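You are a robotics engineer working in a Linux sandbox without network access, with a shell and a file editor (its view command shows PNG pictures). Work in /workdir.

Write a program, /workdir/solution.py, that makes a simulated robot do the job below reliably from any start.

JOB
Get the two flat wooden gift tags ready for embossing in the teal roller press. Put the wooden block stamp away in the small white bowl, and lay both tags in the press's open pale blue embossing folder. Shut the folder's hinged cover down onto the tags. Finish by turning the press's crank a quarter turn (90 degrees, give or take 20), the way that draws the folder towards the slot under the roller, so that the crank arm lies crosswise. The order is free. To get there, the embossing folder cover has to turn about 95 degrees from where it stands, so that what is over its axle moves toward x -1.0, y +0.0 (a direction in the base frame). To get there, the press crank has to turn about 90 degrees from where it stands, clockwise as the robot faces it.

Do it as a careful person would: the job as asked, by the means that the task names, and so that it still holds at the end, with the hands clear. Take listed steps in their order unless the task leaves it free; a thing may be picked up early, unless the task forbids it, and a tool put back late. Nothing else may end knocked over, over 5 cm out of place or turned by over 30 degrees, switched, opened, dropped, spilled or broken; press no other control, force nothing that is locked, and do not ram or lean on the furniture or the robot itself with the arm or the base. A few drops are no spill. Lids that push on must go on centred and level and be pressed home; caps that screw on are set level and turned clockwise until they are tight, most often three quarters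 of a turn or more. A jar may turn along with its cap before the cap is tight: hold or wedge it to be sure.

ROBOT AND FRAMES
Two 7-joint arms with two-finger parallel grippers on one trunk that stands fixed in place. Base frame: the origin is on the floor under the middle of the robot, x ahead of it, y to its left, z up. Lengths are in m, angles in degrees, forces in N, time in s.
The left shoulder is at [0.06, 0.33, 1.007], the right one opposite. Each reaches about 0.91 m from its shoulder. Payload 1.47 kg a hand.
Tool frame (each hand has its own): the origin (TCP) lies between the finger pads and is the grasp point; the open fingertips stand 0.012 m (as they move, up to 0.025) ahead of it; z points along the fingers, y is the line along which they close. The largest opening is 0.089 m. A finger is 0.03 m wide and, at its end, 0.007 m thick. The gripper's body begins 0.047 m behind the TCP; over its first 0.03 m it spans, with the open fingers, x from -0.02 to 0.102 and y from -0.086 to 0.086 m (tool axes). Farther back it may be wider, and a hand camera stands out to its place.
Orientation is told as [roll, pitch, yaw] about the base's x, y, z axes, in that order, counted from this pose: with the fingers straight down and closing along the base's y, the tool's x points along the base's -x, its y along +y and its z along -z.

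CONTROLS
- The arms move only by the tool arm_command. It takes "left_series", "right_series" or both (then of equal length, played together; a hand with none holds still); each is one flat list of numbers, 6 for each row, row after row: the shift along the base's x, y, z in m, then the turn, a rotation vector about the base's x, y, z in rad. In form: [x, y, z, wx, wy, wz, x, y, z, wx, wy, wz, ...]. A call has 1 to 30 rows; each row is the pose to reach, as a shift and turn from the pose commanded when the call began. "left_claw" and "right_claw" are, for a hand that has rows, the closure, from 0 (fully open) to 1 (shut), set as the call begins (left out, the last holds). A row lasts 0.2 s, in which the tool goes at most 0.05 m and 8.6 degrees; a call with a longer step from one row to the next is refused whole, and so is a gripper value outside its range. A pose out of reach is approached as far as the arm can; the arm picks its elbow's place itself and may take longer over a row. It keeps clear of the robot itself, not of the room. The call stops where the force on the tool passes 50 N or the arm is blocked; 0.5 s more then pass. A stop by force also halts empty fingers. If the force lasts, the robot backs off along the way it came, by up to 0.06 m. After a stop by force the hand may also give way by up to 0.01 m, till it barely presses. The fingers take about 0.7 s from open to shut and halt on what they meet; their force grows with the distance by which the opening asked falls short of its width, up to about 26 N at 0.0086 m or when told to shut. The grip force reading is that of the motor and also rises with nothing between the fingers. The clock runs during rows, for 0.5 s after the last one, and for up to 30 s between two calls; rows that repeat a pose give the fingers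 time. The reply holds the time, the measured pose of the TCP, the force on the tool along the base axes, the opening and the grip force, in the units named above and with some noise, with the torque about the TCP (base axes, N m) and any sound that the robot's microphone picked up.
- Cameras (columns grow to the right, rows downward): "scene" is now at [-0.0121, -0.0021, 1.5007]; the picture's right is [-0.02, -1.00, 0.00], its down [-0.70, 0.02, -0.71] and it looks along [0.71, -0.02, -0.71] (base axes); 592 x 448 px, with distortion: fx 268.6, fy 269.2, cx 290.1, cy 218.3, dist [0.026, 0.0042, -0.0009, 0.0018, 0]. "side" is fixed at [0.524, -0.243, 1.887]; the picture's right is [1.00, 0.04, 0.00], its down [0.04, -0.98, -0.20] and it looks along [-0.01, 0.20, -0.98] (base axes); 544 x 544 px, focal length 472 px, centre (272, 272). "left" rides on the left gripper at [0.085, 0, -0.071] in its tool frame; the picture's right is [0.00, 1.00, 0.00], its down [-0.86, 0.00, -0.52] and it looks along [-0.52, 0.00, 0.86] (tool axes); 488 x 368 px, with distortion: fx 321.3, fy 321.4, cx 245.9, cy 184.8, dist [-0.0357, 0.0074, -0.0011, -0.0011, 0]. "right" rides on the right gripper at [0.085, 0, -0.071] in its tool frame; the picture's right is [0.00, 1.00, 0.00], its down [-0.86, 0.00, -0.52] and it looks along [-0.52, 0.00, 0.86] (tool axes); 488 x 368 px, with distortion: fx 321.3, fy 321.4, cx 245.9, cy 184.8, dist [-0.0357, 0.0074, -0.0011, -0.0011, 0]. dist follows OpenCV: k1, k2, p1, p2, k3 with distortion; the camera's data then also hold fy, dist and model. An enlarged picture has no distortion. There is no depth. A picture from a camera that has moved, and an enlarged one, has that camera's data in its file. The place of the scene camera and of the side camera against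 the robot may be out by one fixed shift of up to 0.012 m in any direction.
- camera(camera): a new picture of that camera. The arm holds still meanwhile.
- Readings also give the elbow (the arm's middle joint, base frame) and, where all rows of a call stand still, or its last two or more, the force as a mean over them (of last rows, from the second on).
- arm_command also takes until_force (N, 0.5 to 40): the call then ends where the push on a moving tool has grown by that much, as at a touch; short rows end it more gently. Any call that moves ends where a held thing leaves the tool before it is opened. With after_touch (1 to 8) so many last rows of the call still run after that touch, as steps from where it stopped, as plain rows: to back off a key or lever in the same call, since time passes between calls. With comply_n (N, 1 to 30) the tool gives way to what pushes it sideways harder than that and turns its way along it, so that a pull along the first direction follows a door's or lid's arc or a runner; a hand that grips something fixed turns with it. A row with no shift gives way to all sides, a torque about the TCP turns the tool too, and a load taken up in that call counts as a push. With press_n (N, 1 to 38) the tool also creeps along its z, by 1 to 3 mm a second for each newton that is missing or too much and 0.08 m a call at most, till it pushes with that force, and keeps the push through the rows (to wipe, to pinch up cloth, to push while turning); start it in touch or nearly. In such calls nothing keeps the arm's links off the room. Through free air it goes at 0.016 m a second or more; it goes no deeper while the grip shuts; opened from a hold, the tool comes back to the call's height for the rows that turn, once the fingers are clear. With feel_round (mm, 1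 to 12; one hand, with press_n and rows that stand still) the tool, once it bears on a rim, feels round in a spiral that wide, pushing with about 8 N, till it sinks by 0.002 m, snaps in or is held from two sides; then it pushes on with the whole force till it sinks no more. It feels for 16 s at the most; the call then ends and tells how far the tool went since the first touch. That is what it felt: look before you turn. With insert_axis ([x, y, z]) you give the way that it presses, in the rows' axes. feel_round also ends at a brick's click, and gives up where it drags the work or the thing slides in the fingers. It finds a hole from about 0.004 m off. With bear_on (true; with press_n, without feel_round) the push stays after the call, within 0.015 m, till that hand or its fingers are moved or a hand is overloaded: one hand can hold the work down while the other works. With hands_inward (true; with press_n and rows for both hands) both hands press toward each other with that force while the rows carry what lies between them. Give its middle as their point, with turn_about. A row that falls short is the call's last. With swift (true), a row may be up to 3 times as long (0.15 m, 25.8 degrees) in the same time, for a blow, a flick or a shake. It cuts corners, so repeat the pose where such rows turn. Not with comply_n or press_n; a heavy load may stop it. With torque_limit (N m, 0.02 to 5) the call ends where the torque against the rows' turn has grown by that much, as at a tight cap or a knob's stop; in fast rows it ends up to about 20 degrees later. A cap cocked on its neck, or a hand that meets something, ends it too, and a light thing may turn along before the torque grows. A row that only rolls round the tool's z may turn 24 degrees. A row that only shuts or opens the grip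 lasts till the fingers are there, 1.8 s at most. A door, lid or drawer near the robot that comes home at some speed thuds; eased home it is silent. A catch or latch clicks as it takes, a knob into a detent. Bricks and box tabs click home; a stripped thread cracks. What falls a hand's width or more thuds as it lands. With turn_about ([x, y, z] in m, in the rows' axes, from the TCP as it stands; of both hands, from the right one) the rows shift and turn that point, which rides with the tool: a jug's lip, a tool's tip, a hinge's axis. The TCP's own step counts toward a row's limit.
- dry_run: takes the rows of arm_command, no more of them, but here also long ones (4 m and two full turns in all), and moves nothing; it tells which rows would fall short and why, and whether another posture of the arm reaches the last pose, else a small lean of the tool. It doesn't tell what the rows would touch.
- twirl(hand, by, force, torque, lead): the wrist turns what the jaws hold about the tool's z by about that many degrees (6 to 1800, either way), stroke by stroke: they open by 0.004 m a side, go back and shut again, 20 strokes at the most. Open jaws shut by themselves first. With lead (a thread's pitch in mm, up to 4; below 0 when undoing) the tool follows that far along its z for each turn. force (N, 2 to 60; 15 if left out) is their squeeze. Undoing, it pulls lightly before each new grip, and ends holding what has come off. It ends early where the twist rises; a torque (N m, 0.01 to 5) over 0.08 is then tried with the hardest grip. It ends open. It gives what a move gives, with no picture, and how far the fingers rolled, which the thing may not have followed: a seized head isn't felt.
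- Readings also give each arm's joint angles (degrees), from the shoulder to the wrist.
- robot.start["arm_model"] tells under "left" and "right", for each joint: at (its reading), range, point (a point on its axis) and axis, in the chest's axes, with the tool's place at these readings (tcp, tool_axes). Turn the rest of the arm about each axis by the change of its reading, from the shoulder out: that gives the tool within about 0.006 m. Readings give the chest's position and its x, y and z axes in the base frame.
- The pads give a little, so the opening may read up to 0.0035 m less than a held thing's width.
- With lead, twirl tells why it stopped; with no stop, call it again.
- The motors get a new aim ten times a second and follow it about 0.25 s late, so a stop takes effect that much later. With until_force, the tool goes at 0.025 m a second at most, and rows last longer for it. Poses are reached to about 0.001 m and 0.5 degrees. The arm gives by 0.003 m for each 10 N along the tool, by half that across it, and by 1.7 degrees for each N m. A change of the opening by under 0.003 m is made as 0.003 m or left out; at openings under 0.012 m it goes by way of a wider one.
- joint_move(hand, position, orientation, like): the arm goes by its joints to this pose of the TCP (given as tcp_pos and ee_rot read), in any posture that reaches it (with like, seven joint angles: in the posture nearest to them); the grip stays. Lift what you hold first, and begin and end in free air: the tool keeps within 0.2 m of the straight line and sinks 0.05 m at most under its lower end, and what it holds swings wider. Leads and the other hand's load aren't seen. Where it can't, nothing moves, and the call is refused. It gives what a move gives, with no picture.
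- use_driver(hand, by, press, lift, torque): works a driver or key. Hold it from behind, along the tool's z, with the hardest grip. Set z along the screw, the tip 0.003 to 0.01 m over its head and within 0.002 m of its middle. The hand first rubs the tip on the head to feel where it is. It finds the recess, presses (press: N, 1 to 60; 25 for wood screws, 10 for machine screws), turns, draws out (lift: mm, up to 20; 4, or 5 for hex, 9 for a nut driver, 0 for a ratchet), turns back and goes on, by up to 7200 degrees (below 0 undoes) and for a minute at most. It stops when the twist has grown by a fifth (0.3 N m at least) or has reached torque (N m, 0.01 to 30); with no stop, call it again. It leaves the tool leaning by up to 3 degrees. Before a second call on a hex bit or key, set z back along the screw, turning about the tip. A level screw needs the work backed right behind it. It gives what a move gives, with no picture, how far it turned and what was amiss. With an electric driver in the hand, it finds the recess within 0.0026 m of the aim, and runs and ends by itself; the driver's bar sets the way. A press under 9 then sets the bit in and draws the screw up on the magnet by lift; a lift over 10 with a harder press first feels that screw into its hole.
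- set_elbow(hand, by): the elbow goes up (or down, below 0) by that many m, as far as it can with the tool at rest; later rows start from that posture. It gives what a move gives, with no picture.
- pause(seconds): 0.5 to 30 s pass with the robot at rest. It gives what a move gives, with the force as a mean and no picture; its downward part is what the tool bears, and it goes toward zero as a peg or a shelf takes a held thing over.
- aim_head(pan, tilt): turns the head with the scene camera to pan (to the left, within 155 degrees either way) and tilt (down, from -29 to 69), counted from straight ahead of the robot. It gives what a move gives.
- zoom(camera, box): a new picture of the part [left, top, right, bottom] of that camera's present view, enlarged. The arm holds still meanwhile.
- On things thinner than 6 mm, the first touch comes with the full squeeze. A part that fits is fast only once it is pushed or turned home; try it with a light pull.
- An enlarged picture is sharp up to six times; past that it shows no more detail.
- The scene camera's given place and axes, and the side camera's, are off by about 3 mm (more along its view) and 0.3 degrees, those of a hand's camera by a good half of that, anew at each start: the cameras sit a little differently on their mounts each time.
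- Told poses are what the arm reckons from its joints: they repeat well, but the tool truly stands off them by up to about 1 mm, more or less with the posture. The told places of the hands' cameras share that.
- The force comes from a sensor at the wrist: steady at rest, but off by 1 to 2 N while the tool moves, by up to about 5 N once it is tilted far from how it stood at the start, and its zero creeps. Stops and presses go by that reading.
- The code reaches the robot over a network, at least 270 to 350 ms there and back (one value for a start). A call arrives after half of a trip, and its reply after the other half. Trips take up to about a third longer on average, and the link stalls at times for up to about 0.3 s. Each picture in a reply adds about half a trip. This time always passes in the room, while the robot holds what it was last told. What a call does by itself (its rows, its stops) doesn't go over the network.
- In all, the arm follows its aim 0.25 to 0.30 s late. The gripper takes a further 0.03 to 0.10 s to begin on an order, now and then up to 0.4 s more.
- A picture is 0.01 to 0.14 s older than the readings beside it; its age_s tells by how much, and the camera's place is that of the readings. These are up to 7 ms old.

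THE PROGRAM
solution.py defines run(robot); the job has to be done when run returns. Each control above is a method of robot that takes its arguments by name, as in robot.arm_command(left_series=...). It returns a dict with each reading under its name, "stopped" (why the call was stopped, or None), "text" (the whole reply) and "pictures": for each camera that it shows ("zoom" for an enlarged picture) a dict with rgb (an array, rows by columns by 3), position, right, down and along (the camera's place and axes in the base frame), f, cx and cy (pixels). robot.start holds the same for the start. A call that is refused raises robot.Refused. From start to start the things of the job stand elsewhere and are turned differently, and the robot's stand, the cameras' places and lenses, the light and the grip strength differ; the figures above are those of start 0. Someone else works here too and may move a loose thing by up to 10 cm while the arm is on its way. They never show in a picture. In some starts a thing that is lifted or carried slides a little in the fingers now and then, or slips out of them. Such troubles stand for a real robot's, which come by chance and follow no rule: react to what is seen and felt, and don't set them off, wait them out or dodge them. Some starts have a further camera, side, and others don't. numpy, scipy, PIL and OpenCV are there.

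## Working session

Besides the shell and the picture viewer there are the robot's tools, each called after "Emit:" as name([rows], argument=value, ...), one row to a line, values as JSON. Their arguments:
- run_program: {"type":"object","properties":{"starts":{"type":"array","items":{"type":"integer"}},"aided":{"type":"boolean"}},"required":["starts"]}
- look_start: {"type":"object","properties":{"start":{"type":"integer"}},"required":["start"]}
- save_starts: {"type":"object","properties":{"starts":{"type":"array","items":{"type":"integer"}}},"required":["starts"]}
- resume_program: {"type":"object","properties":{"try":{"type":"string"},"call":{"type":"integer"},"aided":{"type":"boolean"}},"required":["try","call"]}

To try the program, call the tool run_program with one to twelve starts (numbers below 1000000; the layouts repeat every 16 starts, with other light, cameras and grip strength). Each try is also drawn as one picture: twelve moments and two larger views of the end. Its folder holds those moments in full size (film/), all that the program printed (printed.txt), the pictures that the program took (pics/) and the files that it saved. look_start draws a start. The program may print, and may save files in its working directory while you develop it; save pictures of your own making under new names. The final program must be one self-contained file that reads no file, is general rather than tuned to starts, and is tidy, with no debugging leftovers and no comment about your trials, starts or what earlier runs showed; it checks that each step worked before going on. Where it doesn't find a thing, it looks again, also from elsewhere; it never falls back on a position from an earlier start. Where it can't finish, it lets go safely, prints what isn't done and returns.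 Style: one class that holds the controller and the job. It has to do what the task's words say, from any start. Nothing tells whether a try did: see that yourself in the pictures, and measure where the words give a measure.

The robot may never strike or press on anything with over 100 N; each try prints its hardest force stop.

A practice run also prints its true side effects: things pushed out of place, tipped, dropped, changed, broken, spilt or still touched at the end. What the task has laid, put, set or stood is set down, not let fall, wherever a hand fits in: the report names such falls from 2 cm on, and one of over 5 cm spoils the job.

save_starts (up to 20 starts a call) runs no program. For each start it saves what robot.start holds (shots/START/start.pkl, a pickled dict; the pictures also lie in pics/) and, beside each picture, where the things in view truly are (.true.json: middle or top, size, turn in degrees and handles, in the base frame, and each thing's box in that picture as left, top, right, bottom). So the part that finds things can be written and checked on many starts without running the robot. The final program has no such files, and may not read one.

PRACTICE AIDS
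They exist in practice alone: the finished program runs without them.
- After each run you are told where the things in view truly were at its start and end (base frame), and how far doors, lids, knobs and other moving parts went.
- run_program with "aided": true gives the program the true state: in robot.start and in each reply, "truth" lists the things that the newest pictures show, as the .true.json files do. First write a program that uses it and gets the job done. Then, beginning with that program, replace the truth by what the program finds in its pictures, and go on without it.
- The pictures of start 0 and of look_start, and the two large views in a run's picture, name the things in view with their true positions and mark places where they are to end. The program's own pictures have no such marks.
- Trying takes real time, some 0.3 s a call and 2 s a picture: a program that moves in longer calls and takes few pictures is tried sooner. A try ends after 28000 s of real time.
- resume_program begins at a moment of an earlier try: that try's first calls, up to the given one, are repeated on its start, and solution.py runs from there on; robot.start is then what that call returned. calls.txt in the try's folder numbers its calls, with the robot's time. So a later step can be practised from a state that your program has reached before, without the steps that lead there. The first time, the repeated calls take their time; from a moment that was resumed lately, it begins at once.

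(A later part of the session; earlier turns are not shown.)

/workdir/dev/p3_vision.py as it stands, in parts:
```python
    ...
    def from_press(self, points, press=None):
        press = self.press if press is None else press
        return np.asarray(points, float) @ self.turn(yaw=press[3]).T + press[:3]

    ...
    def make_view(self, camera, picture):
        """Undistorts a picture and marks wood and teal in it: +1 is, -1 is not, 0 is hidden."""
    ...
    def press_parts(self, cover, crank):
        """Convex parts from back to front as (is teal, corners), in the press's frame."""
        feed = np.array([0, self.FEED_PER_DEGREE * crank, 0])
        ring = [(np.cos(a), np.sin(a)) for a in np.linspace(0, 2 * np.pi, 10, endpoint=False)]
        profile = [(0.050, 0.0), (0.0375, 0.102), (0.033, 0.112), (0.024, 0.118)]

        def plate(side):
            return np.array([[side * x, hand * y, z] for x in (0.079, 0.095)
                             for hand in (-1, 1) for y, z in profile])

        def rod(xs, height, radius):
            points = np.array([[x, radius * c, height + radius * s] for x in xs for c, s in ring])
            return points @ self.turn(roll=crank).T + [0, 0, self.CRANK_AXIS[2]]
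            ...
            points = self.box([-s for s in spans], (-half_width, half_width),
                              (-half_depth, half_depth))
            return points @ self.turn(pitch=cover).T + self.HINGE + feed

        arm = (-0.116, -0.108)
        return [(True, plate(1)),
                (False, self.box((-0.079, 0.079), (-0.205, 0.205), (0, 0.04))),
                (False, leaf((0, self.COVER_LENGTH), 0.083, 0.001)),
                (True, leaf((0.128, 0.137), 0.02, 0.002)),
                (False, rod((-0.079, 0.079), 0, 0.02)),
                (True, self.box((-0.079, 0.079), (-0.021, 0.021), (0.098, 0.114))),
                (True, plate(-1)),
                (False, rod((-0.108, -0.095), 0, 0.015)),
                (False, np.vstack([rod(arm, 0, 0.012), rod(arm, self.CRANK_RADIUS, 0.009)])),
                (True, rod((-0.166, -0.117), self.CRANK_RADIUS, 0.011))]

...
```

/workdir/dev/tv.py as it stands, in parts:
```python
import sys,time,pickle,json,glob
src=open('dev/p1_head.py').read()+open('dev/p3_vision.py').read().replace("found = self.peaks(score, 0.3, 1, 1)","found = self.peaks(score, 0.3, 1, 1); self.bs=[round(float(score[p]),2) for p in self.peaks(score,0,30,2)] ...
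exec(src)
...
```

```bash
cd /workdir; python3 - <<'E'
s=open('dev/p3_vision.py').read()
s=s.replace("[(0.050, 0.0), (0.0375, 0.102), (0.033, 0.112), (0.024, 0.118)]","[(0.046, 0.006), (0.035, 0.102), (0.029, 0.111), (0.024, 0.1155)]").replace("(0.079, 0.095)","(0.079, 0.093)").replace("(-0.021, 0.021), (0.098, 0.114)","(-0.019, 0.019), (0.101, 0.111)").replace("(-0.166, -0.117), self.CRANK_RADIUS, 0.011","(-0.165, -0.12), self.CRANK_RADIUS, 0.0105").replace("(0.128, 0.137), 0.02, 0.002","(0.127, 0.133), 0.018, 0.0015")
open('dev/p3_vision.py','w').write(s)
E
python3 dev/tv.py
```

```text
 0 press [ 1.9 -0.4  0.   0.2] [ 1.1 -0.5  0.3  0. ] q0.79 cov 96.0 cr 1.0 |T [ 0.4 -0.3] -0 q0.96 |T [0.6 0.4] 1 q0.94 |S None |B [-1.2  3.1] [0.75, 0.53]
 1 press [ 1.9 -4.5  0.  -0. ] [-4.5 -3.3  5.1 -0.1] q0.63 cov 96.0 cr 4.0 |T [-0.3 -1.1] 0 q0.96 |T [-0.3 -0.9] 0 q0.96 |S None |B [-1.4  1.1] [0.69, 0.59]
 2 press [ 4.2 -1.2  0.  -0. ] [ 2.5 -1.2 -2.3  0. ] q0.57 cov 97.0 cr 1.0 |T [-1.4 -4.1] 0 q0.97 |S [ -21.4 -143.3  -45.5] 71 q0.75 |B [-3.9 -1.9] [0.66, 0.58]
 3 press [-4.7  0.1  0.  -0.3] [ 0.7  0.6 -3.6 -0.2] q0.72 cov 92.0 cr 0.0 |T [ 0.7 -1.3] 0 q0.96 |T [ 0.7 -1.8] 0 q0.97 |S None |B [-2.6  0.8] [0.67, 0.43]
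 4 press [-0.3  0.6  0.   0. ] [ 1.1  0.8 -2.9 -0. ] q0.70 cov 95.0 cr 0.0 |T [ 0.6 -1.3] -0 q0.99 |T [ 0.7 -0.9] -0 q0.99 |S [  45.3 -153.8  -45.5] 82 q0.72 |B [-16.7   8.5] [0.67, 0.4]
 5 press [-3.9 -1.2  0.   0. ] [-2.7 -1.2 -0.5 -0.1] q0.80 cov 91.0 cr 2.0 |T [0.2 0.1] 0 q0.99 |T [-0.4 -0. ] 0 q0.96 |S [   2.3 -160.1  -45.5] 94 q0.72 |B [-0.4  2.9] [0.78, 0.63]
 6 press [-2.  -1.3  0.  -0.2] [-2.  -1.2  1.2 -0.2] q0.71 cov 94.0 cr 1.0 |T [-0.7  0.4] 0 q0.97 |T [-0.5 -0.3] 0 q0.97 |S None |B [-2.9  1.8] [0.69, 0.52]
 7 press [-3.5 -0.3  0.  -0. ] [-1.  -0.3 -0.2 -0.1] q0.69 cov 92.0 cr 1.0 |T [ 2.  -0.2] 0 q0.97 |T [3.  0.1] 1 q0.97 |S None |B [1.2 2.4] [0.69, 0.42]
 8 press [-2.   0.3  0.  -0.3] [ 1.3  0.2 -4.5  0.1] q0.71 cov 93.0 cr -1.0 |T [-1.7 -4.3] -0 q0.96 |T [-1.6 -4.1] -0 q0.93 |S [ -99.6 -172.1  -45.5] 52 q0.79 |B [-3.  -2.7] [0.76, 0.65]
 9 press [-2.4 -2.9  0.  -0. ] [-6.7 -2.2  6.4 -0.4] q0.67 cov 93.0 cr 3.0 |T [-0.8  1.5] -0 q0.99 |T [-0.6  2.1] 0 q0.99 |S [ -77.2 -300.7  -45.5] 73 q0.80 |B [-3.7  3.5] [0.74, 0.6]
10 press [-1.3  0.5  0.  -0.3] [ 2.6  0.7 -2.6 -0.3] q0.76 cov 92.0 cr -1.0 |T [ 2.1 -2.1] -0 q0.97 |T [ 2.5 -1.4] 0 q0.99 |S [ -85.7 -209.4  -45.5] 58 q0.72 |B [-0.3 -0.7] [0.81, 0.58]
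11 press [ 3.3 -4.8  0.  -0. ] [-2.7 -4.4  3.5 -0.4] q0.66 cov 95.0 cr 3.0 |T [-0.7  0.7] 0 q0.97 |T [-0.9  0.8] -0 q0.96 |S None |B [-2.8  4.8] [0.71, 0.57]
12 press [-0.7  2.6  0.  -0.4] [ 5.1  3.2 -7.8 -0.1] q0.78 cov 93.0 cr -3.0 |T [ 0.5 -2.1] 0 q0.94 |T [ 0.3 -3.2] -0 q0.94 |S [  45.  -169.5  -45.5] 39 q0.71 |B [-2.7 -0.3] [0.62, 0.48]
13 press [-2.6 -1.3  0.  -0.3] [ 0.5 -0.8 -2.7 -0.1] q0.81 cov 93.0 cr 0.0 |T [ 1.4 -1.3] -0 q0.97 |T [ 0.4 -1.3] 1 q0.96 |S None |B [1.  1.3] [0.7, 0.58]
14 press [-0.6 -0.5  0.  -0.2] [-0.6 -0.6 -0.  -0.4] q0.82 cov 94.0 cr -1.0 |T [-1.2 -1.9] -0 q0.96 |T [-1.2 -2.1] 0 q0.99 |S None |B [-14.2   6.1] [0.73, 0.39]
15 press [-0.7 -0.8  0.   0.1] [-3.7 -0.5  3.6 -0.4] q0.75 cov 94.0 cr 1.0 |T [-1.7  2.9] 1 q0.97 |T [-2.1  2.6] 0 q0.97 |S None |B [-3.6  5.4] [0.7, 0.54]
[0.1 0.1 0.2 0.3 0.1]
```

```bash
cd /workdir; cat > dev/p2_motion.py <<'E'
    def __init__(self, robot):
        self.robot = robot
        self.state = dict(robot.start)
        self.shoulder = {hand: np.add(model["point"][0], robot.start["chest position"])
                         for hand, model in robot.start["arm_model"].items()}
        self.colour_cast = {}
        self.press = None
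        self.cover, self.crank = 95.0, 0.0
        self.bowl, self.stamp, self.tags = None, None, []
        self.held = None

    # ---------------------------------------------------------------- the robot

    def call(self, control, **arguments):
        reply = getattr(self.robot, control)(**arguments)
        self.state.update(reply)
        return reply

    def look(self, camera):
        return self.make_view(camera, self.call("camera", camera=camera)["pictures"][camera])

    def pose(self, hand):
        """The measured pose, with the yaw counted on through the range of that wrist."""
        pose = np.r_[self.state[hand + "_tcp_pos"], self.state[hand + "_ee_rot"]]
        lowest = -300 if hand == "right" else -60
        pose[5] = (pose[5] - lowest) % 360 + lowest
        return pose

    def opening(self, hand):
        return self.state[hand + "_opening"]

    def tip_ahead(self, opening):
        return np.interp(opening, self.OPENINGS, self.TIP_AHEAD)

    @staticmethod
    def raised(pose, height):
        return pose + [0, 0, height, 0, 0, 0]

    @staticmethod
    def between(waypoints, step, turn):
        """Poses along straight legs, at most step and turn apart, without the first."""
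        poses = []
        for start, end in zip(waypoints, waypoints[1:]):
            leg = end - start
            count = max(np.linalg.norm(leg[:3]) / step, np.abs(leg[3:]).sum() / turn, 1)
            poses += list(np.linspace(start, end, int(np.ceil(count)) + 1)[1:])
        return poses

    def move(self, hand, *waypoints, step=0.04, turn=7.5, touch=None):
        """Moves through waypoints. False if a touch, a lost load or the arm's reach ended it."""
        poses = self.between([self.pose(hand), *waypoints], step, turn)
        limit = {} if touch is None else {"until_force": touch}
        while poses:
            start, batch, poses = self.pose(hand), poses[:22], poses[22:]
            back = self.axes(start).T
            rows = [np.r_[pose[:3] - start[:3], Rotation.from_matrix(self.axes(pose) @ back).as_rotvec()]
                    for pose in batch]
            reply = self.call("arm_command", **{hand + "_series": np.ravel(rows).tolist()}, **limit)
            miss = self.pose(hand) - batch[-1]
            if reply["stopped"] or np.linalg.norm(miss[:3]) > 0.004 or np.abs(miss[3:]).max() > 2:
                return False
        return True

    def set_fingers(self, hand, opening):
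        if opening == 0 or abs(opening - self.opening(hand)) > 0.002:
            closure = float(np.interp(opening, self.OPENINGS, self.CLOSURES))
            self.call("arm_command", **{hand + "_series": [0.0] * 18, hand + "_claw": closure})

    def stretch(self, hand, pose):
        """Distance from shoulder to wrist that a pose needs; REACH is the most that is used."""
        along = self.axes(pose)[:, 2]
        span = pose[:3] - 0.247 * along - self.shoulder[hand]
        axial = span @ along
        return np.hypot(axial, np.linalg.norm(span - axial * along) - 0.076)

    def bearing(self, hand, place):
        x, y = place[:2] - self.shoulder[hand][:2]
        return np.degrees(np.arctan2(y, x))

    def within_reach(self, hand, pose):
        """The pose, drawn towards the robot as far as the arm's length asks."""
        pose = pose.copy()
        while self.stretch(hand, pose) > self.REACH + 0.008 and pose[0] > 0.3:
            pose[0] -= 0.003
        return pose

    def view_pose(self, hand, place, distance):
        """A pose from which the hand's camera sees a place from above, clear of the fingers."""
        bearing = self.bearing(hand, place)
        yaw = min(0, bearing - 20) if hand == "right" else max(0, bearing + 20)
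        for pitch in (15, 8, 0, -8, -16, -24):
            axes = self.axes([0, 0, 0, 0, pitch, yaw])
            tcp = place - axes @ (self.LENS + distance * np.array([-0.39, 0, 0.92]))
            pose = np.r_[tcp, 0, pitch, yaw]
            if self.stretch(hand, pose) < self.REACH - 0.02:
                break
        return self.within_reach(hand, pose)

E
cat > dev/hooks.py <<'E'


# ======== dev hooks ========
import pickle as _pk
class Dev(TagEmbosser):
    n=0
    def call(self,control,**a):
        rep=super().call(control,**a)
        if control=='arm_command':
            h='left' if 'left_series' in a else 'right'
            extra=[l for l in rep['text'].split('\n') if ':' not in l[:45] or 'sound' in l or 'hear' in l]
            extra=[l[:150] for l in extra if 'allow a turn' not in l and 'changed by as much' not in l]
            print('  %.1f %s n%d'%(rep['clock'],h[0],len(a[h+'_series'])//6),rep[h+'_tcp_pos'],rep[h+'_ee_rot'],'F',rep[h+'_ft_force'],'op',rep[h+'_opening'],'J',[int(j) for j in rep[h+'_joint angles']],'STOP' if rep['stopped'] else '',*extra)
        if control=='camera':
            self.n+=1; c=a['camera']
            st={k:getattr(self,k) for k in ('press','bowl','stamp','tags','held','cover','crank','colour_cast')}
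            _pk.dump(dict(rep['pictures'][c],camera=c,truth=rep.get('truth'),st=st,pose=self.pose(c) if c!='scene' else None,opening=rep.get(c+'_opening')),open('v%02d.pkl'%self.n,'wb'))
            print('  pic',self.n,c)
        return rep
E
cat dev/p1_head.py dev/p2_motion.py dev/p3_vision.py dev/hooks.py > solution.py; cat >> solution.py <<'E'
def run(robot):
    e=Dev(robot)
    T=robot.start['truth']; g=lambda n:[t for t in T if t['name']==n]
    f=g('embossing folder')[0]['top']; e.press=np.array([f[0]+.002,f[1]+.115,.76,0])
    for c in ('left','right'): e.make_view(c,robot.start['pictures'][c])
    for dy,pitch in ((-.02,12),(.10,0)):
        e.move('left',np.r_[e.from_press([-.10,dy,.27]),0,pitch,0]); e.look('left')
    e.move('left',np.r_[e.from_press([-.14,.2,.3]),-20,0,10]); e.look('left')
    e.move('right',e.view_pose('right',e.from_press([-.03,-.42,0]),.40)); e.look('right')
    e.move('right',e.view_pose('right',e.from_press(e.FOLDER),.27)); e.look('right')
    b=np.array(g('bead dish')[0]['centre'])
    e.move('right',e.view_pose('right',b,.27)); e.look('right')
E
```

```text
(no output)
```

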